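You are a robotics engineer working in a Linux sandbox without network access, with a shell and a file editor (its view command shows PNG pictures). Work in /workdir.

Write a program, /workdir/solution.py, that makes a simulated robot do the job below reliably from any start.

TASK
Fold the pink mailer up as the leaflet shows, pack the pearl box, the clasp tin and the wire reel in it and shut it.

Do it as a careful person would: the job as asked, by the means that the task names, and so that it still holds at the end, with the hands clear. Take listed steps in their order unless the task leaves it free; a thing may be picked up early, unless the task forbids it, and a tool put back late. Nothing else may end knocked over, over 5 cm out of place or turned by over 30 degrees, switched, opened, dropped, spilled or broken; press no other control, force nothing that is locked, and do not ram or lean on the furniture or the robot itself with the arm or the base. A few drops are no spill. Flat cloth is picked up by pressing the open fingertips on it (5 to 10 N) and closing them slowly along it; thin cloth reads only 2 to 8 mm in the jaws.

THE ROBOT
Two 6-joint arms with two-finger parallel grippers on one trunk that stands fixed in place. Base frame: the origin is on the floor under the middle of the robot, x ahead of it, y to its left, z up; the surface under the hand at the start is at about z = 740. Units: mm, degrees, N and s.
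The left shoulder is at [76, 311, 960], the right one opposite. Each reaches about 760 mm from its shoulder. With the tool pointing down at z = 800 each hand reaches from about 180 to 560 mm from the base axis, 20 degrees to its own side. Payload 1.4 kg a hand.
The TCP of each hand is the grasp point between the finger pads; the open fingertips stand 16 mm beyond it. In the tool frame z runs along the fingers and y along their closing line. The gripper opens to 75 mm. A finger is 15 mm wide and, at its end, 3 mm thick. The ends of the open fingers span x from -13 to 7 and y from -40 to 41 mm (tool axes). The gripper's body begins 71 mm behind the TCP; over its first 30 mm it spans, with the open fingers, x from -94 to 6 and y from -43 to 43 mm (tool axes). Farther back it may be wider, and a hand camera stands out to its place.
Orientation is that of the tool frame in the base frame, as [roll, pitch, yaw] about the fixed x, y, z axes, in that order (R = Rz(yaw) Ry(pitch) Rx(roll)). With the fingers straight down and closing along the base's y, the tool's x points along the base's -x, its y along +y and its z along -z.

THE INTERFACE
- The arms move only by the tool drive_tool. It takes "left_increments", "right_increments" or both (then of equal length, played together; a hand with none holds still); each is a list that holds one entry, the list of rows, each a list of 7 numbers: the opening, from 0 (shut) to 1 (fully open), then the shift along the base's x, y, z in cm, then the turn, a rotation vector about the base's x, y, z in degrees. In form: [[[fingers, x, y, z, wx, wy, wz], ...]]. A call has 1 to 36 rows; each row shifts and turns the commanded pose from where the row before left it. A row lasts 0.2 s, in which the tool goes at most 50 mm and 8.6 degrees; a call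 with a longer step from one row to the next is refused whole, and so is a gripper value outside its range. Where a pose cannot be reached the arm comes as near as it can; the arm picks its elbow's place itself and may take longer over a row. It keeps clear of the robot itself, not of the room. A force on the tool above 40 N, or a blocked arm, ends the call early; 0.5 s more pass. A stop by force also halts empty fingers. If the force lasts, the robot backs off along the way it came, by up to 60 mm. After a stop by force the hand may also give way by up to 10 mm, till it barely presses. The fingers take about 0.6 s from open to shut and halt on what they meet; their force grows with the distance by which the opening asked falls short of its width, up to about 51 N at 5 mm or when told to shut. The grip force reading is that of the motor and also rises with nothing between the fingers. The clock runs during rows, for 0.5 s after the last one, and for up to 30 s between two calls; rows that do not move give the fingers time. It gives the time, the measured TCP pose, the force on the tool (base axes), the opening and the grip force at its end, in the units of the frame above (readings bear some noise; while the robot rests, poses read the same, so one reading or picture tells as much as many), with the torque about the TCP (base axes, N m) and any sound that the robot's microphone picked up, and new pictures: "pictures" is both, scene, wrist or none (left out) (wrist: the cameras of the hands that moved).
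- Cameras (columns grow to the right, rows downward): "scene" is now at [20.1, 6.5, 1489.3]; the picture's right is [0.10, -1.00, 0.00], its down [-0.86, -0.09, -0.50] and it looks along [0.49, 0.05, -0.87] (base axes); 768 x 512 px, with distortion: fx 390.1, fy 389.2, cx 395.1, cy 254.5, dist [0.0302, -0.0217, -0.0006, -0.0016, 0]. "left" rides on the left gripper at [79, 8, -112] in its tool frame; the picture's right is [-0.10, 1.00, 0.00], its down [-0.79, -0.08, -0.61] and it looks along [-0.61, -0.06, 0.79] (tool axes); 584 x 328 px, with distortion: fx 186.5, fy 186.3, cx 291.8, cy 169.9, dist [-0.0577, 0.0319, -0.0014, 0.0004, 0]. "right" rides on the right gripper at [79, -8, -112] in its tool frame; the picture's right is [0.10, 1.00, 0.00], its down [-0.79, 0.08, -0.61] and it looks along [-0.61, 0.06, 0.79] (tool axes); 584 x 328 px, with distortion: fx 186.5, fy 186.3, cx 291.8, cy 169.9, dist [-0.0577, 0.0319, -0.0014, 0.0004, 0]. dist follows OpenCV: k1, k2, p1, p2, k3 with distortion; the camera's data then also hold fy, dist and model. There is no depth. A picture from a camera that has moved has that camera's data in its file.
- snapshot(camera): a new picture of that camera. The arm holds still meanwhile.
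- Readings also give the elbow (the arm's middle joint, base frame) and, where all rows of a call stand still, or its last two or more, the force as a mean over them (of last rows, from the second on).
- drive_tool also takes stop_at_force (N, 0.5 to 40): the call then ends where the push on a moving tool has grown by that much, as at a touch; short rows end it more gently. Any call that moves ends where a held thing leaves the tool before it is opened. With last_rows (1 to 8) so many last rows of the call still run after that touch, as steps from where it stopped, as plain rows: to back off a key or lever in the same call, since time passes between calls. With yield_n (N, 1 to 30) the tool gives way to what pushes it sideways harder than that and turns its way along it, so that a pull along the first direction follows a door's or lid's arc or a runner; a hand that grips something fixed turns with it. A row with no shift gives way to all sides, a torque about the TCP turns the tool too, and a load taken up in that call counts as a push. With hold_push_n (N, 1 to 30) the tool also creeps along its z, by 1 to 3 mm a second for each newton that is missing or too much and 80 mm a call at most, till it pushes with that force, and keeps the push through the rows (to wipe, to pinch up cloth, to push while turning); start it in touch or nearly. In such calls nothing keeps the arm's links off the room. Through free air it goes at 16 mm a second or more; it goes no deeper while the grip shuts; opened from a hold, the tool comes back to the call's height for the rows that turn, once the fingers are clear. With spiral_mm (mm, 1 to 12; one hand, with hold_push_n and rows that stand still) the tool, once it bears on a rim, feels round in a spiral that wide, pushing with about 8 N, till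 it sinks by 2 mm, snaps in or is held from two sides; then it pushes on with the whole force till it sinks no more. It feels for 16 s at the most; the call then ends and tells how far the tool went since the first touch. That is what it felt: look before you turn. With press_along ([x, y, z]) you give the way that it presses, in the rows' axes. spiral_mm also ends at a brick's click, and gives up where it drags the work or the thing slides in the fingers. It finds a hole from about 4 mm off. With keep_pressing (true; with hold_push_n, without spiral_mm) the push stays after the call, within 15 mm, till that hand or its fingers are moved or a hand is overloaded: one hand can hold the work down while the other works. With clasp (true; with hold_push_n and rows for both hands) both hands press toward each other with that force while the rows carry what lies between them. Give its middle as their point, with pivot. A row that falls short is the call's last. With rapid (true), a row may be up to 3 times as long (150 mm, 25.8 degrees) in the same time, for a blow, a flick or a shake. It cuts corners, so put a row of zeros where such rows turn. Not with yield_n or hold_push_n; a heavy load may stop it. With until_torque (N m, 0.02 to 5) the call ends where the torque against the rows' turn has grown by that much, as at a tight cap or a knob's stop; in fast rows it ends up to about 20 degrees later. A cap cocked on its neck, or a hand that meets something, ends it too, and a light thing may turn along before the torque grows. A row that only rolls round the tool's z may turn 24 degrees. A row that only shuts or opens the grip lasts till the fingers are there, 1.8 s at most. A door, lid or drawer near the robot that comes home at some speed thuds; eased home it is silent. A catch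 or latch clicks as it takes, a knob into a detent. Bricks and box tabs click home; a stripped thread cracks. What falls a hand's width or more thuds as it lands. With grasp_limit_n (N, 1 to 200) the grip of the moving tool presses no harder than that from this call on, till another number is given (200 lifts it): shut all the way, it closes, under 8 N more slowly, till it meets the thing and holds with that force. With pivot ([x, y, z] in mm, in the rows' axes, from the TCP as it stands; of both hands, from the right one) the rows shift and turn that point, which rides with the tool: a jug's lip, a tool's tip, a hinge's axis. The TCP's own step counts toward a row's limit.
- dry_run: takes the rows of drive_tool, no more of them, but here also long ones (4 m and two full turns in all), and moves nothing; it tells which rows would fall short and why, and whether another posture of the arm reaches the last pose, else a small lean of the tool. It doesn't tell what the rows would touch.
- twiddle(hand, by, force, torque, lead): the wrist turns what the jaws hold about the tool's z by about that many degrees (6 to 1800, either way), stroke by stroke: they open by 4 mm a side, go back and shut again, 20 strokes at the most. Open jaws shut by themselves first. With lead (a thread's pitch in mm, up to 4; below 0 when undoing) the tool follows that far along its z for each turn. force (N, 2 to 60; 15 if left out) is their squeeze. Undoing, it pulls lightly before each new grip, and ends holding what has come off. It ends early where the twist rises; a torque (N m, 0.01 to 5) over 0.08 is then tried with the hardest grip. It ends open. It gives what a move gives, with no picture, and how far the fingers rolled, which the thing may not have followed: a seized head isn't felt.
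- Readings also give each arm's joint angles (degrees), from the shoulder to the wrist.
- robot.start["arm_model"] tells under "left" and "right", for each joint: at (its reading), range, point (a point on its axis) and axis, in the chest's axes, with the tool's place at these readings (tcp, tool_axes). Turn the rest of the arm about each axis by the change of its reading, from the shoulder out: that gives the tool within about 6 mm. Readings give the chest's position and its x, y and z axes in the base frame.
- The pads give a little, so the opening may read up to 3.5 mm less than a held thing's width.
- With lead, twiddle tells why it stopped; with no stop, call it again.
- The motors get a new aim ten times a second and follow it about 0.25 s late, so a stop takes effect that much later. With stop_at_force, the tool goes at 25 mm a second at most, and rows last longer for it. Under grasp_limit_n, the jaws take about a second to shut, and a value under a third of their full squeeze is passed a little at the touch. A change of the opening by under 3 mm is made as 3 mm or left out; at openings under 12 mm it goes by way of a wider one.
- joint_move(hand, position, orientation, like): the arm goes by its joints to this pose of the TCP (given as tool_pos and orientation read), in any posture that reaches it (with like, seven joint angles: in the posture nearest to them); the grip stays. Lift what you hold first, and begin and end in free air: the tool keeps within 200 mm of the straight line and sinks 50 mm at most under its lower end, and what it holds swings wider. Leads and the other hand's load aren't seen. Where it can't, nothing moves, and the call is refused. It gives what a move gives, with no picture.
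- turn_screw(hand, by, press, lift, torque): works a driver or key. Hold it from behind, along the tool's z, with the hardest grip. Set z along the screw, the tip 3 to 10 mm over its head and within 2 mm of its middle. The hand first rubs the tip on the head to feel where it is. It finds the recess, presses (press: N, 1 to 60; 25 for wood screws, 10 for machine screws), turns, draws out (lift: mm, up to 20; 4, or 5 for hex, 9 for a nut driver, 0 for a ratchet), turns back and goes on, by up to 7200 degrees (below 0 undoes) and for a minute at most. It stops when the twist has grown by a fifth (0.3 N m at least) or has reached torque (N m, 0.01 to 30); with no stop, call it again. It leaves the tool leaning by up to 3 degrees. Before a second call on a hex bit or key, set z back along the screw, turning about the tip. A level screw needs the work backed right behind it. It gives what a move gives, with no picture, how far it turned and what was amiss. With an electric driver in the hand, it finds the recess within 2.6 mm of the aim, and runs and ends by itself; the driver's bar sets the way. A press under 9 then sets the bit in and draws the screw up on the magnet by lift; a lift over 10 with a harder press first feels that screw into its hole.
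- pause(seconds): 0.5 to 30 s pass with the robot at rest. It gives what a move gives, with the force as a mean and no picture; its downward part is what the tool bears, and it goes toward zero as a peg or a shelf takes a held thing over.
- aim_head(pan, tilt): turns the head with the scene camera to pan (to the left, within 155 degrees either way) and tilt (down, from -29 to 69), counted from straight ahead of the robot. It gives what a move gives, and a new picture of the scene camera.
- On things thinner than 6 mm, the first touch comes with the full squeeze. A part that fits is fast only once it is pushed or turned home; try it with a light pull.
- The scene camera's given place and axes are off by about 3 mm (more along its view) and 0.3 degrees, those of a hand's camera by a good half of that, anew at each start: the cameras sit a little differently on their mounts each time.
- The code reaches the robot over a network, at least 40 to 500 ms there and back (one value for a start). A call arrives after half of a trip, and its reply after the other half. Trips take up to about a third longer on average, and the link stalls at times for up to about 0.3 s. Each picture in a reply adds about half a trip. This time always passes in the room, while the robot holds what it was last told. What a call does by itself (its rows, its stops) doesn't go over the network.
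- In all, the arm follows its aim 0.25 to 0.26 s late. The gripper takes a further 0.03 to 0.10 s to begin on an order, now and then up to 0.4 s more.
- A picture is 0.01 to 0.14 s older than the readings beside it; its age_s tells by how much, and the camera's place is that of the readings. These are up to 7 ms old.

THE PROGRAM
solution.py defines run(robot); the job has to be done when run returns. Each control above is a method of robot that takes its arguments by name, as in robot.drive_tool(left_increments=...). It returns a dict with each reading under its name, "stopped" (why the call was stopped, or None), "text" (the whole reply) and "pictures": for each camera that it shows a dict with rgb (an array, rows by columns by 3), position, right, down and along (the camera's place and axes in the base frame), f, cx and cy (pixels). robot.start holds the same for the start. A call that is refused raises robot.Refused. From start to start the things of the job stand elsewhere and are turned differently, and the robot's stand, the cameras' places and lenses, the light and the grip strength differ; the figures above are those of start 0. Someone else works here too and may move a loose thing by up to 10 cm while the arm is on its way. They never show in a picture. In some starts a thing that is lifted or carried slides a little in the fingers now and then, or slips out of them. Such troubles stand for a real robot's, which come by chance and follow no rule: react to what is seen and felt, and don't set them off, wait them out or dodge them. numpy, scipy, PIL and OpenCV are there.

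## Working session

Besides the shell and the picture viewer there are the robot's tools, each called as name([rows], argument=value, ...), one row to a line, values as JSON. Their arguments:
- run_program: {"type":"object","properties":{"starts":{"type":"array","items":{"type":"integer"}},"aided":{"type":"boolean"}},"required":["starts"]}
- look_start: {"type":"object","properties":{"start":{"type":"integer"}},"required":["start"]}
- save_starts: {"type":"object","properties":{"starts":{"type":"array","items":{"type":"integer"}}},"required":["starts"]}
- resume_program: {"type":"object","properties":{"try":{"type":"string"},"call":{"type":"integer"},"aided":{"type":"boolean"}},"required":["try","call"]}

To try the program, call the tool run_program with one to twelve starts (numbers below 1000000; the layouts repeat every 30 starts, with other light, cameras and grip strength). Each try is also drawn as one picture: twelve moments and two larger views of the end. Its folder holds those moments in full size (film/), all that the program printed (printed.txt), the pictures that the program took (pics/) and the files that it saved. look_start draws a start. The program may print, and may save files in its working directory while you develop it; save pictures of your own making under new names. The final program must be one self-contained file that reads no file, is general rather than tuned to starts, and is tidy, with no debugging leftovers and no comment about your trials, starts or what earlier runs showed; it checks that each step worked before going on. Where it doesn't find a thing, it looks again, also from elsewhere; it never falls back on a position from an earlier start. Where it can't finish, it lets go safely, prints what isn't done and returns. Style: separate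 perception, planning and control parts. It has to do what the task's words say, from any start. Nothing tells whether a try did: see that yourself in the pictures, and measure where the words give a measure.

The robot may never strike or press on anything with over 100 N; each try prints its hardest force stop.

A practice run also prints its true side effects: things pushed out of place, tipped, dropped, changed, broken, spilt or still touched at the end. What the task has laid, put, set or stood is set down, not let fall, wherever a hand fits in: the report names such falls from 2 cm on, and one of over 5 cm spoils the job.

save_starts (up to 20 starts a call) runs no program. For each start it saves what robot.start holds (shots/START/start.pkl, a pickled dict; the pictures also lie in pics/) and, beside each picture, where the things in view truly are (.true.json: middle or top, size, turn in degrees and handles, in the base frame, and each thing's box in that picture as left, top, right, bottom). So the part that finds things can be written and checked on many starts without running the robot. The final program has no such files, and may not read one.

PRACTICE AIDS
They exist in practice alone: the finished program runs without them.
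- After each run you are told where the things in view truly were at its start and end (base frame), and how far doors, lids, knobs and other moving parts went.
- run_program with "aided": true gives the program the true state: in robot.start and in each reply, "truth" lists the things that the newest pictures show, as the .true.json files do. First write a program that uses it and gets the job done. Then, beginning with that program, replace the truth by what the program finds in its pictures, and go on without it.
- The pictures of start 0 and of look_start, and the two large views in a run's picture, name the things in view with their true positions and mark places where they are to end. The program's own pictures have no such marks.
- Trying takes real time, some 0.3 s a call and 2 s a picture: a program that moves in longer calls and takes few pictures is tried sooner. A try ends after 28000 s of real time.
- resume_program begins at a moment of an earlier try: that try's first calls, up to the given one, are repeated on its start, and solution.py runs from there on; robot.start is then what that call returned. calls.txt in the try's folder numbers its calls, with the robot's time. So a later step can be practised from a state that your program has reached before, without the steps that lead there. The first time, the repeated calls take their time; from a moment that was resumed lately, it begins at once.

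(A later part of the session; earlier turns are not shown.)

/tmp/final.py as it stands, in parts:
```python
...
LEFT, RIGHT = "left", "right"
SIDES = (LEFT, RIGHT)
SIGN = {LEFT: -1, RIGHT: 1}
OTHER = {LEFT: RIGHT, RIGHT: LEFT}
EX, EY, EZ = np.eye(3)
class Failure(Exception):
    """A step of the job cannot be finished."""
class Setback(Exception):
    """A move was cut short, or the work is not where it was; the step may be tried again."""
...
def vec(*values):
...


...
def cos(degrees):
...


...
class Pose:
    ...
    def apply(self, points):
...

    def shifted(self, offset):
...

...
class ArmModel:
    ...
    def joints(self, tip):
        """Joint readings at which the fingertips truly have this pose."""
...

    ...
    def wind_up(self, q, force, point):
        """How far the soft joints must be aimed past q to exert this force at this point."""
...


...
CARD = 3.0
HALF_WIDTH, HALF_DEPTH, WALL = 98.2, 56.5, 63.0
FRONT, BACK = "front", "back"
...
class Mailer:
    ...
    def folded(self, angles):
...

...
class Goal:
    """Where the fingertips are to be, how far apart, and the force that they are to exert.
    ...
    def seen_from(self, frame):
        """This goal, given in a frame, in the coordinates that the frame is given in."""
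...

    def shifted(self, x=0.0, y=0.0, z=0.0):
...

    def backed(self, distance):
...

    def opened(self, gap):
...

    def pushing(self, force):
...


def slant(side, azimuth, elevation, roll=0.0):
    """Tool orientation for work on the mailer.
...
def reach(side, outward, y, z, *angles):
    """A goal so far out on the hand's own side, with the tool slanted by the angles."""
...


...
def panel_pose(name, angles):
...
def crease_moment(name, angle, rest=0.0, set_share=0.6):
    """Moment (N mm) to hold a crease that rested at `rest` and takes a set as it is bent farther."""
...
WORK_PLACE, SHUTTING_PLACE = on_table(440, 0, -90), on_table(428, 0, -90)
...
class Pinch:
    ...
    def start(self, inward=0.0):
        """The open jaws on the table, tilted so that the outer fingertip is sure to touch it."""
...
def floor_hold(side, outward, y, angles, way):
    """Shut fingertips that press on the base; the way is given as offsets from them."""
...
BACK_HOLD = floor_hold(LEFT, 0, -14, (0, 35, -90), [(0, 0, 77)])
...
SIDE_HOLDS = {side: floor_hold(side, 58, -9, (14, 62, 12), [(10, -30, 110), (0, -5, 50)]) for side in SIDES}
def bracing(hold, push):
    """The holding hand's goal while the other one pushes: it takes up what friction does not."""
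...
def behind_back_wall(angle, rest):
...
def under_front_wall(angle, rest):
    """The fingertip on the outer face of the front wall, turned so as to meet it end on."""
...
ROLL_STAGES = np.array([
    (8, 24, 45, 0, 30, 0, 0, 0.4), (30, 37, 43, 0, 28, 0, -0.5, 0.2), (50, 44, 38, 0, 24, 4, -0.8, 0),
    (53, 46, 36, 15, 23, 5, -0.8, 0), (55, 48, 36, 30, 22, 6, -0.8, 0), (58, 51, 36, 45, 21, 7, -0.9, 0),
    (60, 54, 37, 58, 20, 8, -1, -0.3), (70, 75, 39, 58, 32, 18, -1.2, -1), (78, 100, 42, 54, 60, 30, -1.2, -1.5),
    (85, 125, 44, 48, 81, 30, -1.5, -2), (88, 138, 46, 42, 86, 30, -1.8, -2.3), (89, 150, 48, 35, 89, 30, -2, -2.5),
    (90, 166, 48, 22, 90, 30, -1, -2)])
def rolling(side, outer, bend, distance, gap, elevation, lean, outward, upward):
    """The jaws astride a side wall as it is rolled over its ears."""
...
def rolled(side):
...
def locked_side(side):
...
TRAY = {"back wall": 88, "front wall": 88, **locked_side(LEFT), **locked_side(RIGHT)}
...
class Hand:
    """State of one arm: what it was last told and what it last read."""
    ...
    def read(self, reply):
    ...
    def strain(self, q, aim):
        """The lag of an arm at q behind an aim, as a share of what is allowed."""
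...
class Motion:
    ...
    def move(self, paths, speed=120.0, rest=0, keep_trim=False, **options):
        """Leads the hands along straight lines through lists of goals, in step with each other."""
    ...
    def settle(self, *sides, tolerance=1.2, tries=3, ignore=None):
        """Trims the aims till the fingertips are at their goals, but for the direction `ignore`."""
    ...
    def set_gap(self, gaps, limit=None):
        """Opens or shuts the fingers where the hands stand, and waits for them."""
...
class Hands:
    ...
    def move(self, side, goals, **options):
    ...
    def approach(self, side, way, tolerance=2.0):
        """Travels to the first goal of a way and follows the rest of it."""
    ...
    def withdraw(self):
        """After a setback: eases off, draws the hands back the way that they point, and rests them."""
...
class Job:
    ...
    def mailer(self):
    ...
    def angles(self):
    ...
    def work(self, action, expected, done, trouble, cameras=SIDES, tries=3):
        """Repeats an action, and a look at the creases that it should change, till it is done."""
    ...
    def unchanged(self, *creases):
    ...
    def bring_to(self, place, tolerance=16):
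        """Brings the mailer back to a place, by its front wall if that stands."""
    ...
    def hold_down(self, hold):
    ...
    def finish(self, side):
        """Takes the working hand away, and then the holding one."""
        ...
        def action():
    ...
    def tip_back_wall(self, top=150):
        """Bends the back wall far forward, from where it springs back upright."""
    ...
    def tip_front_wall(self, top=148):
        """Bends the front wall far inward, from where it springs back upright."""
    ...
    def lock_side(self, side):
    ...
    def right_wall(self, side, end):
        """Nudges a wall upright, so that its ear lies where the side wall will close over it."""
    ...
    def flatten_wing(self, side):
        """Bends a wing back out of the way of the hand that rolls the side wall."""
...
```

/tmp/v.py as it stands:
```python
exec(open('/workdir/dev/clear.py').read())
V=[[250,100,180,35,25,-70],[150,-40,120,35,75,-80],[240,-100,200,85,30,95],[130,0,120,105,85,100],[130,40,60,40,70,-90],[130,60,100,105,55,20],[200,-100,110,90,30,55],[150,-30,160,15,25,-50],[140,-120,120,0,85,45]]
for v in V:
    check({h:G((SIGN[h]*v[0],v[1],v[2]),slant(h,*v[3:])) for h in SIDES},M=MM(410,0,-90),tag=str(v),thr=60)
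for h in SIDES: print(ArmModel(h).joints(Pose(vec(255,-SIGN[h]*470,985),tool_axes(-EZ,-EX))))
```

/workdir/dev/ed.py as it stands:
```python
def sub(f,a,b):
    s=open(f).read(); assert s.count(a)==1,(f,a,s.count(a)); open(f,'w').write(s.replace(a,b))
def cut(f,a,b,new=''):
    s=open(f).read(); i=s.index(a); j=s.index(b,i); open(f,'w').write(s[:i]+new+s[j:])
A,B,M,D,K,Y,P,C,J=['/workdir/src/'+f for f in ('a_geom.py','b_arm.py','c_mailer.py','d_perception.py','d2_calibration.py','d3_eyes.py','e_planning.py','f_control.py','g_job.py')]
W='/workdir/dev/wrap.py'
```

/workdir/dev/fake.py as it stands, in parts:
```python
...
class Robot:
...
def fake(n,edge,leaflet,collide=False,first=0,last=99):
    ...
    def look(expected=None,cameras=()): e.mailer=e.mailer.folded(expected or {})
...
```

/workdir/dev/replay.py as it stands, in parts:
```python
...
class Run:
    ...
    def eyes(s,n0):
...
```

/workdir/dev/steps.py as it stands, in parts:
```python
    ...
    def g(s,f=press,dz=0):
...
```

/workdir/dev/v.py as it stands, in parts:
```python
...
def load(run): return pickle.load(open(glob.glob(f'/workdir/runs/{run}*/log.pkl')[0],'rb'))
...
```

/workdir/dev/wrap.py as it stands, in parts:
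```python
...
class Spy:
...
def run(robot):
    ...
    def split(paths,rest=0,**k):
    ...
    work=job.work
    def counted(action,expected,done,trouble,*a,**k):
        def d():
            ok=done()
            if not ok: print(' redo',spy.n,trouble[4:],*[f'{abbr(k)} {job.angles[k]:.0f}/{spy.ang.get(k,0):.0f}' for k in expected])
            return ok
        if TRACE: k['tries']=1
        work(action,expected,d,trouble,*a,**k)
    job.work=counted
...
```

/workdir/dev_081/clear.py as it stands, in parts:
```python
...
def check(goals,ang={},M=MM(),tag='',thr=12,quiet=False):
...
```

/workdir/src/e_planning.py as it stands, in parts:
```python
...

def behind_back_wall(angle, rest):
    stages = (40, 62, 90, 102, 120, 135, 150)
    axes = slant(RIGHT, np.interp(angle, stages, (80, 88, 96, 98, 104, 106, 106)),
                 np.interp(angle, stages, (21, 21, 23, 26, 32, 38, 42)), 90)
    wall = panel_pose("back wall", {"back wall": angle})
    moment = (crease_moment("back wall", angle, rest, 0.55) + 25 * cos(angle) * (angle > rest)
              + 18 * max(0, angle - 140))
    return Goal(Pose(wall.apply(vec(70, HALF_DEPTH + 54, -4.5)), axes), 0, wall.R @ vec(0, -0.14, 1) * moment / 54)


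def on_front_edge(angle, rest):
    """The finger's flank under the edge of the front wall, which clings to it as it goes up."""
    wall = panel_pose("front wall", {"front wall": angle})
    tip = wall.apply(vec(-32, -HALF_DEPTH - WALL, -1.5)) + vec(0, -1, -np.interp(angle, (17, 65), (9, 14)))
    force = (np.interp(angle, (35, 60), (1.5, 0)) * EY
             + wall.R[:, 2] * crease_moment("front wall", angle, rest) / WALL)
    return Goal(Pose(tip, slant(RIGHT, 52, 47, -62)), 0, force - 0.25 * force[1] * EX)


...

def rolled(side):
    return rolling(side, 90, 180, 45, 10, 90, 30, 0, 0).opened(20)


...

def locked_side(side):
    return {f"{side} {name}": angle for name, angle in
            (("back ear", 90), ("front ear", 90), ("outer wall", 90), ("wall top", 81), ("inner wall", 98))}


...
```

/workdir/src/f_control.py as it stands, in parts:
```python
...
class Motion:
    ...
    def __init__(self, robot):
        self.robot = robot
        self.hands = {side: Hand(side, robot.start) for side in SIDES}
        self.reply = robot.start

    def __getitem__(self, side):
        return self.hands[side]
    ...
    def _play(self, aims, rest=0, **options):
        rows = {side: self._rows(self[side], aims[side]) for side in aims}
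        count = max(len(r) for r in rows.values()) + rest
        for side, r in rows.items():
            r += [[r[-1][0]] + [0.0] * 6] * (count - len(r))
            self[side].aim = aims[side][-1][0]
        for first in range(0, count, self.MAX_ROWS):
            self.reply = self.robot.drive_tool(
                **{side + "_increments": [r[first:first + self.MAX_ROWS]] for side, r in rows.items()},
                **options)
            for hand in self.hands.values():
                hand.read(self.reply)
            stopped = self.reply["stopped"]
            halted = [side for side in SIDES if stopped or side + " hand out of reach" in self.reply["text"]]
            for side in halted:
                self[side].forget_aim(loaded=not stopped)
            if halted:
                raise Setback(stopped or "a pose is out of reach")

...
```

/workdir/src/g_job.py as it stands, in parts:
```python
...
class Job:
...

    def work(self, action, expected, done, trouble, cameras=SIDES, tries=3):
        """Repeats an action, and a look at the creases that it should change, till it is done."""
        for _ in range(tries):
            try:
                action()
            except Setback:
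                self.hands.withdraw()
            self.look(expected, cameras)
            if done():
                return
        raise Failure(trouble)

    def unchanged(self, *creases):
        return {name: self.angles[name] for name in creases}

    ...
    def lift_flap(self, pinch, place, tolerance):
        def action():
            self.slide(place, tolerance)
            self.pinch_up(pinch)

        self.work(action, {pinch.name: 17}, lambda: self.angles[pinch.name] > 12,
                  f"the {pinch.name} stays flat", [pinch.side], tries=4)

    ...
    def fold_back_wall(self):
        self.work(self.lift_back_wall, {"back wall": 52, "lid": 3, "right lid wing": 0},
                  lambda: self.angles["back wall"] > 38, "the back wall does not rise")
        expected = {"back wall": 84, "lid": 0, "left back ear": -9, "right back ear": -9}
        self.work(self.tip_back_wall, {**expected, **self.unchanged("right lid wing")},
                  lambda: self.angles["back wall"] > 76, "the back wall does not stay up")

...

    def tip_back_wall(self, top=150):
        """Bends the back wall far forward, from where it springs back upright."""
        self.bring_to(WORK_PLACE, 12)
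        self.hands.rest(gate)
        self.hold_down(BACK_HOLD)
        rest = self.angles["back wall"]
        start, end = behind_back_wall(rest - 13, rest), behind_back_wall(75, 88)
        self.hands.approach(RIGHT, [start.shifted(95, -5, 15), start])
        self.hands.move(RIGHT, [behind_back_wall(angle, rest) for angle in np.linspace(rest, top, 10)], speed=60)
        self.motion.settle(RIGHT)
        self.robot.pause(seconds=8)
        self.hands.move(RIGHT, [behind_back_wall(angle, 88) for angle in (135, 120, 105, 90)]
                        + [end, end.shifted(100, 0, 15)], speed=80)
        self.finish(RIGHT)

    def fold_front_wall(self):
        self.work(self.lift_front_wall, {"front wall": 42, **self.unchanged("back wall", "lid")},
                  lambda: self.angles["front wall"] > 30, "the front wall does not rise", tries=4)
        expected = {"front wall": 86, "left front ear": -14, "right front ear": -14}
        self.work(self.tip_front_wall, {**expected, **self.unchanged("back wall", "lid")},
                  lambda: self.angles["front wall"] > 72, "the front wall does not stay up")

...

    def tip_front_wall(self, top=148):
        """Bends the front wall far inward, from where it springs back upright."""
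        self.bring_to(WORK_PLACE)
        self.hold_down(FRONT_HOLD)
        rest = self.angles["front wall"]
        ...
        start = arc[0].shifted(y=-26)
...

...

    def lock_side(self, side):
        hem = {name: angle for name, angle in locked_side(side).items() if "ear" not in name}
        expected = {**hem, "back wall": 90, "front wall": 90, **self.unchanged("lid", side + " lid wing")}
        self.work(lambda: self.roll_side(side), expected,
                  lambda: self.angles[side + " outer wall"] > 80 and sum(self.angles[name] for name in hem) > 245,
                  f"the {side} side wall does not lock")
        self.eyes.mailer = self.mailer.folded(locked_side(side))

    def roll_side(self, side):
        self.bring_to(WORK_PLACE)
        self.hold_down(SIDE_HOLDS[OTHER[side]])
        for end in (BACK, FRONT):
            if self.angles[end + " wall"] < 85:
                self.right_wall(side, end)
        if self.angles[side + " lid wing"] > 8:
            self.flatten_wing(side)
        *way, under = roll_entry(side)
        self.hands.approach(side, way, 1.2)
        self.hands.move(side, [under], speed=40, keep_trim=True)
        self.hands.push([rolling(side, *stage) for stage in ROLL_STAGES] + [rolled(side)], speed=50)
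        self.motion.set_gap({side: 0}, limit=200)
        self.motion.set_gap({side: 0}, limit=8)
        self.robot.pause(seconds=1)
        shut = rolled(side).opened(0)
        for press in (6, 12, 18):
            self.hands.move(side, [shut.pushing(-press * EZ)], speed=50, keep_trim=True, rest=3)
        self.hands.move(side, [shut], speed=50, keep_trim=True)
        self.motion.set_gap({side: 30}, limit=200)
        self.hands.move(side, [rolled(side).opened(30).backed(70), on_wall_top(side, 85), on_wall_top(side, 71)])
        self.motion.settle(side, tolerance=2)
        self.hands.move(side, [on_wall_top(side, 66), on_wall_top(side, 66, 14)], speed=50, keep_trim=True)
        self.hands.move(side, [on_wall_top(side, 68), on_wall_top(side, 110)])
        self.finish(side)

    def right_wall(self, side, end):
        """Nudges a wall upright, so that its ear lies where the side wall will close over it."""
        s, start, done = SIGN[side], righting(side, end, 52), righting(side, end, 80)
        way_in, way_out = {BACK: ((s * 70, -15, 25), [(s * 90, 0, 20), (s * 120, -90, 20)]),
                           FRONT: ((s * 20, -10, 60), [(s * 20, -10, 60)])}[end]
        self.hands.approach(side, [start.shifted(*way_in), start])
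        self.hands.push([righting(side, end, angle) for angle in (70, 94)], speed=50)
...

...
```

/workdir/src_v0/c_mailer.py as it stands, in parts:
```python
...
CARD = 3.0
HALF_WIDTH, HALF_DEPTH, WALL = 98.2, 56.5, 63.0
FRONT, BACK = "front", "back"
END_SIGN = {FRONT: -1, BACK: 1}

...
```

```bash
cd /workdir && cat > /tmp/b1.py <<'P'
exec(open('/workdir/dev/fake.py').read().split("if __name__")[0])
np.set_printoptions(precision=1, suppress=True, linewidth=200)
st=pickle.load(open('/workdir/shots/0/start.pkl','rb')); H=Hand(RIGHT,st); m=H.model
def ev(angle,az,el,roll,X=70,r=59,N=11):
    wall=panel_pose("back wall",{"back wall":angle}); g=Goal(Pose(wall.apply(vec(X,HALF_DEPTH+r,-4.5)),slant(RIGHT,az,el,roll)),0,wall.R[:,2]*N)
    G=g.seen_from(WORK_PLACE); q=m.joints(G.pose); w=1.06*m.wind_up(q,G.force,G.pose.p)
    c=check({RIGHT:g,LEFT:BACK_HOLD.goal},{'back wall':angle,'front wall':17},WORK_PLACE,quiet=True)
    c=[(round(d),n) for d,n in c if not n.startswith('l.') and 'joint' not in n][:4]
    return round(H.strain(q,q+w),2),q.round(),(q+w).round(),round(np.degrees(np.arccos(g.pose.R[:,2]@wall.R[:,2]))),c
for a in [(150,106,42,90),(150,106,52,90),(150,110,60,90),(150,120,55,90),(150,120,62,100),(150,100,62,90),(135,106,38,90),(135,112,48,90),(120,104,32,90),(120,108,38,90)]: print(a,*ev(*a))
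P
python3 /tmp/b1.py; sed -n '/def MM/,/import itertools/p' dev/clear.py | head -60
```

```text
(150, 106, 42, 90) 0.66 [14. 64. 64. 54. 42. -4.] [15. 68. 67. 57. 49. -5.] 47 [(14, 'r.finger-back wall'), (14, 'r.finger-lid'), (15, 'r.finger-right lid wing'), (17, 'r.finger-right back ear')]
(150, 106, 52, 90) 0.67 [16. 61. 66. 53. 52.  0.] [17. 64. 68. 58. 57. -1.] 40 [(16, 'r.finger-lid'), (16, 'r.finger-back wall'), (16, 'r.finger-right lid wing'), (20, 'r.finger-right back ear')]
(150, 110, 60, 90) 0.66 [19. 61. 61. 58. 60. -1.] [20. 65. 64. 63. 64. -2.] 33 [(18, 'r.finger-lid'), (18, 'r.finger-back wall'), (18, 'r.finger-right lid wing'), (22, 'r.finger-right back ear')]
(150, 120, 55, 90) 0.55 [ 19.  71.  44.  73.  56. -14.] [ 20.  75.  46.  76.  60. -15.] 31 [(18, 'r.finger-back wall'), (18, 'r.finger-lid'), (19, 'r.finger-right lid wing'), (22, 'r.finger-right back ear')]
(150, 120, 62, 100) 0.58 [20. 68. 48. 69. 62. -1.] [21. 72. 50. 72. 66. -2.] 28 [(19, 'r.finger-lid'), (19, 'r.finger-back wall'), (20, 'r.finger-right lid wing'), (23, 'r.finger-right back ear')]
(150, 100, 62, 90) 0.74 [19. 55. 72. 48. 62. 10.] [20. 59. 75. 54. 66.  9.] 36 [(17, 'r.finger-lid'), (17, 'r.finger-back wall'), (18, 'r.finger-right lid wing'), (21, 'j5-cam')]
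(135, 106, 38, 90) 0.74 [12. 68. 57. 60. 38. -6.] [14. 71. 59. 66. 44. -7.] 54 [(12, 'r.finger-back wall'), (12, 'r.finger-lid'), (13, 'r.finger-right lid wing'), (16, 'r.finger-right back ear')]
(135, 112, 48, 90) 0.75 [16. 70. 47. 69. 48. -9.] [ 17.  73.  50.  75.  52. -10.] 45 [(15, 'r.finger-lid'), (15, 'r.finger-back wall'), (15, 'r.finger-right lid wing'), (19, 'r.finger-right back ear')]
(120, 104, 32, 90) 0.79 [11. 71. 51. 63. 32. -6.] [12. 74. 53. 71. 37. -7.] 64 [(10, 'r.finger-back wall'), (10, 'r.finger-lid'), (11, 'r.finger-right lid wing'), (13, 'r.finger-right back ear')]
(120, 108, 38, 90) 0.81 [12. 74. 41. 72. 38. -9.] [ 14.  77.  44.  80.  42. -10.] 59 [(12, 'r.finger-lid'), (12, 'r.finger-back wall'), (12, 'r.finger-right lid wing'), (15, 'r.finger-right back ear')]
def MM(cx=400,cy=0,yaw=-90): return Pose(vec(cx,cy,740),turn(EZ*yaw))
def _box(x,y,z,st=9):
    g=[np.linspace(a,b,max(2,int((b-a)/st)+2)) for a,b in (x,y,z)]
    P=np.stack(np.meshgrid(*g),-1).reshape(-1,3); m=np.zeros(len(P),bool)
    for k,(a,b) in enumerate((x,y,z)): m|=(P[:,k]==a)|(P[:,k]==b)
    return P[m]
def _cyl(a,b,r,st=12):
    a=vec(*a);b=vec(*b);d=unit(b-a);u=unit(np.cross(d,vec(.3,.5,.81)));v=np.cross(d,u)
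    return np.array([a+(b-a)*t+r*(u*cos(p)+v*sin(p)) for t in np.linspace(0,1,int(np.linalg.norm(b-a)/st)+2) for p in np.linspace(0,360,max(4,int(6.3*r/st)),endpoint=False)])
import functools
@functools.lru_cache(None)
def hand_parts(h,gap):
    def fing(ds):
        F=[]
        for d in ds:
            th=3+d*0.17
            for x in np.linspace(-5-0.95*d,4,int(d/7)+3):
                for y in (0,th):
                    F+=[(x,gap/2+y,-d),(x,-gap/2-y,-d)]
        return np.array(F)
    cy=-8*SIGN[h]
    return dict(tip=fing([0,4,8]),finger=fing(np.linspace(16,87,13)),body=_box((-97,3),(-43,43),(-117,-87)),motor=_cyl((-47,0,-117),(-47,0,-215),31),
                cam=np.vstack([_box((62,92),(cy-13,cy+13),(-150,-124)),_cyl((-20,0,-150),(70,cy,-138),5)]))
def hand_pts(h,g,M):
    m=ArmModel(h); w=M@g.pose; q=m.joints(w); pts=m.chain(q)[0]; Mi=M.inverse()
    P={k:g.pose.apply(v) for k,v in hand_parts(h,g.gap).items()}
    P['wrist']=Mi.apply(_cyl(pts[4]+0.35*(pts[4]-pts[3]),pts[3]+0.4*(pts[3]-pts[4]),36)); P['fore']=Mi.apply(_cyl(pts[3],pts[3]+0.8*(pts[2]-pts[3]),36,18))
    ax=m.chain(q)[1][4]*-SIGN[h]
    P['j5']=Mi.apply(_cyl(pts[4]+ax*30,pts[4]+ax*100,31))
    return P,q
def pdist(P,name,pose):
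    L=pose.inverse().apply(P); O=PANELS[name].outline[:,:2]; A=O; B=np.roll(O,-1,0); E=B-A; D=L[:,None,:2]-A
    t=np.clip((D*E).sum(-1)/(E*E).sum(-1),0,1); d=np.linalg.norm(D-t[...,None]*E,axis=-1).min(1)
    ins=(((A[:,1]>L[:,1:2])!=(B[:,1]>L[:,1:2]))&(L[:,:1]<A[:,0]+(L[:,1:2]-A[:,1])*E[:,0]/(E[:,1]+1e-9))).sum(1)%2==1
    d[ins]=0; r=np.hypot(d,L[:,2]).min()-1.5
    z=L[ins,2]
    if len(z) and z.min()<0<z.max() and r<5: r=-min(-z.min(),z.max())
    return r
def check(goals,ang={},M=MM(),tag='',thr=12,quiet=False):
    from scipy.spatial import cKDTree
    pl=Mailer(M).folded(ang).placements(); H={}; out=[]; o=''
    OL={n:pl[n].apply(PANELS[n].outline) for n in PANELS}; lo={n:v.min(0) for n,v in OL.items()}; hi={n:v.max(0) for n,v in OL.items()}
    for h,g in goals.items():
        H[h],q=hand_pts(h,g,M); m=ArmModel(h); w=g.seen_from(M); d=1.06*m.wind_up(q,w.force,w.pose.apply(w.contact))
        mg=min(m.margin(w.pose),(q+d-JOINT_LOW).min(),(JOINT_HIGH-q-d).min(),q[2]-35)
        o+=f' {h[0]} q{q} mg{mg:.0f} wind{np.linalg.norm(m.read_tcp(q).p-m.read_tcp(q+d).p):.0f}'; out.append((mg+5,h[0]+'.joint'))
        for k,P in H[h].items():
            if k=='tip': continue
            lo_,hi_=P.min(0),P.max(0)
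            if k!='finger': out.append((P[:,2].min(),f'{h[0]}.{k}-table'))
            W=M.apply(P); out.append((np.hypot(np.maximum(W[:,0]-156,0),np.maximum(abs(W[:,2]-886)-7,0)).min(),f'{h[0]}.{k}-plate'))
            for n in PANELS:
                if ((lo[n]-hi_)>35).any() or ((lo_-hi[n])>35).any(): continue
                if k=='finger' and pl[n].apply(PANELS[n].outline)[:,2].max()<4: continue
                out.append((pdist(P,n,pl[n])+(5 if k=='finger' else 0),f'{h[0]}.{k}-{n}'))
    if len(H)==2:
        T={k:cKDTree(v) for k,v in H[RIGHT].items()}
        for a,P in H[LEFT].items():
            for b in T: out.append((T[b].query(P)[0].min()-10,f'{a}-{b}'))
    for h,g in goals.items():
```

```bash
cd /workdir && for r in 095_start0 095_start8 ; do python3 dev/v.py $r 250 330 r FW | grep "tip_fron" | tail -16; done; python3 - <<'P'
exec(open('/tmp/final.py').read())
np.set_printoptions(precision=1, suppress=True, linewidth=200)
for a in (90,120,135,148,155):
    g=under_front_wall(a,45); print(a,g.pose.p,g.force,g.pose.R[:,2])
P
```

```text
259 tip_front r[-4 -117 99] e[-1 -1 -2] F[0 0 1] g0
260 tip_front r[-31 -122 23] e[2 -1 -3] F[0 0 -1] g0
261 tip_front r[-34 -121 26] e[-1 0 -1] F[-1 0 0] g0
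262 tip_front r[-37 -77 47] e[-4 2 4] F[0 1 0] g0
263 tip_front r[-34 -46 50] e[-1 1 -1] F[-1 4 -1] g0
264 tip_front r[-35 -27 44] e[-2 3 0] F[0 3 -3] g0
265 tip_front r[-36 -14 35] e[-3 2 4] F[-1 6 -10] g0
266 tip_front r[-36 -13 34] e[-3 3 3] F[0 5 -10] g0
267 tip_front r[-36 -12 33] e[-3 3 3] F[0 5 -9] g0
268 tip_front r[-36 -12 34] e[-3 3 3] F[1 4 -9] g0
269 tip_front r[-36 -12 34] e[-3 3 3] F[2 4 -9] g0
270 tip_front r[-34 -42 55] e[-1 5 4] F[1 0 0] g0
271 tip_front r[5 -86 109] e[-2 -1 1] F[2 0 2] g0
303 tip_front r[-2 -114 100] e[1 2 -1] F[1 0 0] g0
304 tip_front r[-33 -120 27] e[0 1 0] F[-1 0 -2] g0
305 tip_front r[-36 -76 47] e[-3 2 3] F[-1 4 -1] g0
306 tip_front r[-34 -45 51] e[-1 3 0] F[0 4 -1] g0
307 tip_front r[-34 -26 42] e[-1 4 -2] F[-1 5 -4] g0
308 tip_front r[-34 -17 33] e[-1 -1 3] F[-3 7 -13] g0
309 tip_front r[-34 -15 30] e[-1 1 0] F[-3 8 -13] g0
310 tip_front r[-34 -15 30] e[-1 1 0] F[-2 7 -12] g0
311 tip_front r[-33 -43 51] e[0 4 0] F[1 -1 0] g0
312 tip_front r[5 -84 109] e[-2 1 0] F[1 -1 1] g0
90 [-33.  -60.7  50.7] [-1.1  4.3  0. ] [-0.4  0.8 -0.5]
120 [-33.  -34.1  46.3] [-1.2  4.7 -2.7] [-0.4  0.8 -0.5]
135 [-33.  -23.3  39. ] [-1.1  4.3 -4.3] [-0.4  0.7 -0.6]
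148 [-33.  -15.7  30.5] [ -1.6   6.4 -10.2] [-0.4  0.7 -0.6]
155 [-33.  -12.5  25.3] [ -1.7   6.7 -14.4] [-0.4  0.7 -0.6]
```

```bash
cd /workdir && cat > /tmp/b2.py <<'P'
exec(open('/workdir/dev/fake.py').read().split("if __name__")[0])
np.set_printoptions(precision=1, suppress=True, linewidth=200)
for hold in [(78,25,77,51,-25),(78,32,77,51,-25),(78,30,82,51,-25),(78,30,82,51,-10),(78,34,80,48,-15),(82,34,80,45,-20)]:
  for fw in (142,150,156):
    h=floor_hold(LEFT,hold[0],hold[1],hold[2:],[]); g=under_front_wall(fw,45)
    c=check({RIGHT:g,LEFT:bracing(h,g)},{'back wall':85,'front wall':fw,'left front ear':-15,'right front ear':-15,'left back ear':-8,'left inner wall':18,'right inner wall':18},WORK_PLACE,quiet=True)
    print(hold,fw,[(round(d),n) for d,n in c][:6])
P
python3 /tmp/b2.py; grep -h "front wall turns" runs/09[0-5]*/*.txt 2>/dev/null | head
```

```text
(78, 25, 77, 51, -25) 142 [(10, 'l.j5-tuck'), (10, 'l.body-left lid wing'), (15, 'l.body-left front ear'), (15, 'l.finger-front wall'), (17, 'l.finger-left front ear'), (18, 'l.j5-left lid wing')]
(78, 25, 77, 51, -25) 150 [(10, 'l.j5-tuck'), (10, 'l.body-left lid wing'), (14, 'l.finger-front wall'), (16, 'l.finger-left front ear'), (17, 'r.finger-front wall'), (18, 'l.j5-left lid wing')]
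(78, 25, 77, 51, -25) 156 [(10, 'l.j5-tuck'), (10, 'l.body-left lid wing'), (13, 'l.finger-front wall'), (15, 'l.finger-left front ear'), (16, 'r.finger-front wall'), (18, 'l.j5-left lid wing')]
(78, 32, 77, 51, -25) 142 [(4, 'l.body-left lid wing'), (8, 'l.j5-tuck'), (15, 'l.j5-left lid wing'), (15, 'l.body-left front ear'), (16, 'l.body-lid'), (17, 'l.j5-lid')]
(78, 32, 77, 51, -25) 150 [(4, 'l.body-left lid wing'), (8, 'l.j5-tuck'), (15, 'l.j5-left lid wing'), (16, 'l.body-lid'), (17, 'l.j5-lid'), (17, 'r.finger-front wall')]
(78, 32, 77, 51, -25) 156 [(4, 'l.body-left lid wing'), (8, 'l.j5-tuck'), (15, 'l.j5-left lid wing'), (16, 'l.body-lid'), (16, 'r.finger-front wall'), (17, 'l.j5-lid')]
(78, 30, 82, 51, -25) 142 [(1, 'l.body-left lid wing'), (10, 'l.j5-tuck'), (11, 'l.j5-left lid wing'), (15, 'l.body-lid'), (17, 'l.body-left front ear'), (18, 'l.j5-lid')]
(78, 30, 82, 51, -25) 150 [(1, 'l.body-left lid wing'), (10, 'l.j5-tuck'), (11, 'l.j5-left lid wing'), (15, 'l.body-lid'), (17, 'r.finger-front wall'), (18, 'l.finger-front wall')]
(78, 30, 82, 51, -25) 156 [(1, 'l.body-left lid wing'), (10, 'l.j5-tuck'), (11, 'l.j5-left lid wing'), (15, 'l.body-lid'), (16, 'r.finger-front wall'), (17, 'l.finger-front wall')]
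(78, 30, 82, 51, -10) 142 [(-1, 'l.body-left lid wing'), (3, 'l.body-lid'), (9, 'l.j5-left lid wing'), (13, 'l.j5-tuck'), (16, 'l.body-left back ear'), (18, 'r.finger-front wall')]
(78, 30, 82, 51, -10) 150 [(-1, 'l.body-left lid wing'), (3, 'l.body-lid'), (9, 'l.j5-left lid wing'), (13, 'l.j5-tuck'), (16, 'l.body-left back ear'), (17, 'r.finger-front wall')]
(78, 30, 82, 51, -10) 156 [(-1, 'l.body-left lid wing'), (3, 'l.body-lid'), (9, 'l.j5-left lid wing'), (13, 'l.j5-tuck'), (16, 'l.body-left back ear'), (16, 'r.finger-front wall')]
(78, 34, 80, 48, -15) 142 [(-1, 'l.body-left lid wing'), (7, 'l.body-lid'), (12, 'l.j5-left lid wing'), (13, 'l.cam-left inner wall'), (16, 'l.body-left front ear'), (17, 'l.body-left back ear')]
(78, 34, 80, 48, -15) 150 [(-1, 'l.body-left lid wing'), (7, 'l.body-lid'), (12, 'l.j5-left lid wing'), (13, 'l.cam-left inner wall'), (17, 'l.body-left back ear'), (17, 'r.finger-front wall')]
(78, 34, 80, 48, -15) 156 [(-1, 'l.body-left lid wing'), (7, 'l.body-lid'), (12, 'l.j5-left lid wing'), (13, 'l.cam-left inner wall'), (16, 'r.finger-front wall'), (17, 'l.body-left back ear')]
(82, 34, 80, 45, -20) 142 [(3, 'l.body-left lid wing'), (9, 'l.cam-left inner wall'), (13, 'l.j5-left lid wing'), (14, 'l.body-left front ear'), (16, 'l.body-lid'), (18, 'r.finger-front wall')]
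(82, 34, 80, 45, -20) 150 [(3, 'l.body-left lid wing'), (9, 'l.cam-left inner wall'), (13, 'l.j5-left lid wing'), (16, 'l.body-lid'), (16, 'l.body-left front ear'), (17, 'r.finger-front wall')]
(82, 34, 80, 45, -20) 156 [(3, 'l.body-left lid wing'), (9, 'l.cam-left inner wall'), (13, 'l.j5-left lid wing'), (16, 'l.body-lid'), (16, 'r.finger-front wall'), (19, 'l.body-left front ear')]
```

```bash
cd /workdir && ls runs/095_start0 runs/045* | head -30; grep -l "on the way" -r runs --include=*.txt | head -3; grep -oh "BW1[3-9][0-9]" runs/0[2-5]*/printed.txt | sort | uniq -c | tail -12; grep -oh "FW1[3-9][0-9]" runs/0*/printed.txt | sort | uniq -c | tail -12; grep -h "BW14[0-9]\|BW15" -B1 runs/0[2-5]*/printed.txt | cut -c1-200 | head -30
```

```text
runs/045_start8:
calls.txt
ck_back.txt
ck_walls.txt
film
film.png
log.pkl
pics
printed.txt
solution.py

runs/095_start0:
calls.txt
film
film.png
log.pkl
pics
printed.txt
solution.py
verbose.txt
      1 BW132
      1 BW140
      1 BW144
      1 FW134
      2 FW138
      1 FW141
      1 FW143
      1 FW147
      2 FW148
117 150: r [71.9 18.1 35.3] e[1.9 6.1 2.9] r[ 1.8  0.4 -0.4] F[-0.5 -6.1 -8. ] g0.0
       [429.0, 0.0, 741.0] -90.0 0 RIW18 RBE-10 LIW17 FW15 RLW23 BW140
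122 held: r [70.5 16.6 33.2] e[0.5 4.6 0.8] r[ 0.7  0.3 -0.3] F[ -2.3  -8.4 -10.6] g0.0 l [  1.  -17.1   4.8] e[ 1.  -3.1  1.8] r[ 0.2 -0.4  0.2] F[  0.4   1.9 -15.8] g0.0
       [429.0, 0.0, 741.0] -90.0 0 RIW18 RBE-20 LIW17 FW15 RLW23 BW144 lid-6
```

```bash
cd /workdir && python3 - <<'P'
import pickle
L=pickle.load(open('runs/099_start8/log.pkl','rb'))['log']
for e in L:
    if 'click' in e['r']['text']: print({k:v for k,v in e['r'].items() if k not in('text','truth') and not k.startswith(('left','right'))}); print(e['r']['text'][-300:])
exec(open('dev/ed.py').read())
cut(P,"def rolled(side):","def locked_side",'''def rolled(side, gap):
    return rolling(side, 90, 180, 45, 10, 90, 30, 0, 0).opened(gap)


def plan_roll(side, outer, bend):
    """The way to a side wall that stands at these angles, and the goals that roll it up from there."""
    if outer + bend < 110:
        way = [reach(side, outward, -8, z, 78, 30, 90) for outward, z in ((255, 70), (245, 8))]
        goals = [reach(side, 217, -8, 8, 78, 30, 90)] + [rolling(side, *stage) for stage in ROLL_STAGES]
    else:
        totals, total = ROLL_STAGES[:, :2].sum(1), max(152, outer + bend - 25)
        distance, gap, elevation, lean = (np.interp(total, totals, column) for column in ROLL_STAGES.T[2:6])
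        entry = rolling(side, outer, bend - 25, distance, gap + 8, elevation, lean, 0, 0)
        way = [entry.backed(65), entry]
        goals = [rolling(side, *stage) for stage in ROLL_STAGES[totals > total + 8]]
    return way, goals + [rolled(side, 20)]


''')
cut(P,"def behind_back_wall","def on_front_edge",'''def behind_back_wall(angle, rest):
    def at(*values):
        return np.interp(angle, (40, 62, 90, 102, 120, 135, 150), values)

    axes = slant(RIGHT, at(80, 88, 96, 98, 104, 108, 112), at(21, 21, 23, 26, 32, 41, 50), 90)
    wall = panel_pose("back wall", {"back wall": angle})
    radius = at(54, 54, 55, 56, 58, 58, 58)
    moment = (crease_moment("back wall", angle, rest, 0.55) + 25 * cos(angle) * (angle > rest)
              + 18 * max(0, angle - 140))
    return Goal(Pose(wall.apply(vec(70, HALF_DEPTH + radius, -4.5)), axes), 0,
                wall.R @ vec(0, -0.07, 1) * moment / radius)


''')
sub(C,'''        self.reply = robot.start

''','''        self.reply, self.clicks = robot.start, 0

''')
sub(C,'''            stopped = self.reply["stopped"]
''','''            self.clicks += self.reply["text"].count("click")
            stopped = self.reply["stopped"]
''')
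cut(J,"    def work(self","    def unchanged",'''    def work(self, action, expected, done, trouble, well=lambda: True, cameras=SIDES, tries=3):
        """Repeats an action, and a look at the creases that it should change, till it is well done."""
        for _ in range(tries):
            try:
                action()
            except Setback:
                self.hands.withdraw()
            self.look(expected, cameras)
            if done() and well():
                return
        if not done():
            raise Failure(trouble)

''')
sub(J,'''f"the {pinch.name} stays flat", [pinch.side], tries=4)''','''f"the {pinch.name} stays flat", cameras=[pinch.side], tries=4)''')
sub(J,'''lambda: self.angles["back wall"] > 76, "the back wall does not stay up")''','''lambda: self.angles["back wall"] > 76, "the back wall does not stay up",
                  lambda: self.angles["back wall"] > 84)''')
sub(J,'''lambda: self.angles["front wall"] > 72, "the front wall does not stay up")''','''lambda: self.angles["front wall"] > 72, "the front wall does not stay up",
                  lambda: self.angles["front wall"] > 84)''')
sub(J,"def tip_back_wall(self, top=150)","def tip_back_wall(self, top=152)")
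sub(J,"def tip_front_wall(self, top=148)","def tip_front_wall(self, top=151)")
sub(J,'''        self.hands.move(RIGHT, [behind_back_wall(angle, rest) for angle in np.linspace(rest, top, 10)], speed=60)
        self.motion.settle(RIGHT)
''','''        for first, last in ((rest, 106), (115, top)):
            self.hands.move(RIGHT, [behind_back_wall(angle, rest) for angle in np.linspace(first, last, 5)], speed=60)
            self.motion.settle(RIGHT, tolerance=2)
''')
cut(J,"    def lock_side","    def right_wall",'''    def lock_side(self, side):
        hem = {name: angle for name, angle in locked_side(side).items() if "ear" not in name}
        expected = {**hem, "back wall": 90, "front wall": 90, **self.unchanged("lid", side + " lid wing")}
        self.motion.clicks = 0
        self.work(lambda: self.roll_side(side), expected,
                  lambda: self.angles[side + " outer wall"] > 80 and sum(self.angles[name] for name in hem) > 245,
                  f"the {side} side wall does not lock", lambda: self.motion.clicks >= TABS, tries=4)
        self.eyes.mailer = self.mailer.folded(locked_side(side))

    def roll_side(self, side):
        self.bring_to(WORK_PLACE)
        self.hold_down(SIDE_HOLDS[OTHER[side]])
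        for end in (BACK, FRONT):
            if self.angles[end + " wall"] < 85:
                self.right_wall(side, end)
        if self.angles[side + " lid wing"] > 8:
            self.flatten_wing(side)
        way, goals = plan_roll(side, self.angles[side + " outer wall"],
                               self.angles[side + " wall top"] + self.angles[side + " inner wall"])
        self.hands.approach(side, way, 1.2)
        self.hands.move(side, goals[:1], speed=40, keep_trim=True)
        self.hands.push(goals, speed=50)
        self.snap_tabs(side)
        self.motion.set_gap({side: 30}, limit=200)
        self.hands.move(side, [rolled(side, 30).backed(70), rolled(side, 30).backed(70).shifted(SIGN[side] * 30, 0, 25)])
        self.finish(side)

    def snap_tabs(self, side):
        """Pinches the wall flat, then drags its inner half down with a light grip till the tabs click."""
        for grip, push in ((8, 19), (13, 24), (6, 24)):
            self.motion.set_gap({side: 0}, limit=200)
            if self.motion[side].gap > 5 * CARD:
                raise Setback("the side wall does not close")
            self.motion.set_gap({side: 0}, limit=grip)
            self.hands.move(side, [rolled(side, 0).pushing(-push * EZ)], speed=40, keep_trim=True, rest=4)
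            self.hands.move(side, [rolled(side, 0)], speed=80, keep_trim=True)
            if self.motion.clicks >= TABS:
                return

''')
sub(M,'''HALF_WIDTH, HALF_DEPTH, WALL = 98.2, 56.5, 63.0
''','''HALF_WIDTH, HALF_DEPTH, WALL = 98.2, 56.5, 63.0
TABS = 2    # on each side wall
''')
sub(W,"work(action,expected,d,trouble,*a,**k)","work(action,expected,d,trouble,*a,**k)")
sub(W,'''    def counted(action,expected,done,trouble,*a,**k):
        def d():
            ok=done()
            if not ok: print(''','''    def counted(action,expected,done,trouble,*a,**k):
        def d():
            ok=done()
            if not ok or a and not a[0](): print(''')
P
grep -n "on_wall_top\|roll_entry" src/*; sh dev/build.sh dev; python3 - <<'P'
exec(open('/workdir/dev/fake.py').read().split("if __name__")[0])
for st in ((51,115),(60,130),(88,165),(90,180)):
    way,goals=plan_roll(LEFT,*st); print(st,[g.pose.p for g in way+goals[:2]],way[1].gap)
    for g in way:
        print('   ',[(round(d),n) for d,n in check({LEFT:g,RIGHT:SIDE_HOLDS[RIGHT].goal},{**TRAY,'left outer wall':st[0],'left wall top':st[1]*.45,'left inner wall':st[1]*.55,'right outer wall':0,'right wall top':0,'right inner wall':18},WORK_PLACE,quiet=True)[:4]])
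P
```

```text
{'stopped': None, 'time_s': 974.8, 'chest position': [-0.4, -0.2, 960.1], 'chest axes': [[1.0, 0.0, 0.0004], [0.0, 1.0, 0.0], [-0.0004, 0.0, 1.0]], 'head pan, tilt': [0.0, 54.9], 'heard': 'click, click', 'stops so far': '1, the hardest at 40 N', 'pictures': {}}
0, 31.9]
right_elbow: [204.0, -202.1, 1174.0]
left joints allow a turn about the tool's z of: [150.0, -90.0]
chest position: [-0.4, -0.2, 960.1]
chest axes: [[1.0, 0.0, 0.0004], [0.0, 1.0, 0.0], [-0.0004, 0.0, 1.0]]
head pan, tilt: [0.0, 54.9]
heard: click, click
stops so far: 1, the hardest at 40 N
2173 /tmp/final.py
(51, 115) [array([-178.,  -24.,   93.]), array([-127.,   -2.,   58.]), array([-88.,  -2.,  59.]), array([-83.,  -6.,  44.])] 65.15151515151516
    [(12, 'r.body-right front ear'), (13, 'r.body-front wall'), (15, 'r.finger-front wall'), (17, 'r.finger-right front ear')]
    [(12, 'r.body-right front ear'), (13, 'r.body-front wall'), (15, 'r.finger-front wall'), (17, 'r.finger-right front ear')]
(60, 130) [array([-154.,  -27.,   97.]), array([-112.,   -1.,   54.]), array([-88.,  -2.,  59.]), array([-83.,  -6.,  44.])] 63.57575757575758
    [(12, 'r.body-right front ear'), (13, 'r.body-front wall'), (15, 'r.finger-front wall'), (17, 'r.finger-right front ear')]
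    [(12, 'r.body-right front ear'), (13, 'r.body-front wall'), (15, 'r.finger-front wall'), (17, 'r.finger-right front ear')]
(88, 165) [array([-90., -40.,  89.]), array([-86.,  -7.,  32.]), array([-84.,  -8.,  26.]), array([-89.,  -8.,  19.])] 48.92307692307692
    [(12, 'r.body-right front ear'), (13, 'r.body-front wall'), (15, 'r.finger-front wall'), (17, 'r.finger-right front ear')]
    [(12, 'r.body-right front ear'), (13, 'r.body-front wall'), (15, 'l.finger-left outer wall'), (15, 'l.finger-left wall top')]
(90, 180) [array([-90., -40.,  79.]), array([-89.,  -8.,  23.]), array([-89.,  -8.,  19.]), array([-95.,  -8.,  20.])] 38.411764705882355
    [(12, 'r.body-right front ear'), (13, 'r.body-front wall'), (15, 'r.finger-front wall'), (17, 'r.finger-right front ear')]
    [(9, 'j5-j5'), (12, 'r.body-right front ear'), (13, 'r.body-front wall'), (14, 'l.finger-left outer wall')]
```

```bash
cd /workdir && python3 - <<'P'
exec(open('dev/ed.py').read())
sub(C,'self.reply["text"].count("click")','(self.reply.get("heard") or "").count("click")')
P
sh dev/build.sh dev
```

```text
2173 /tmp/final.py
```

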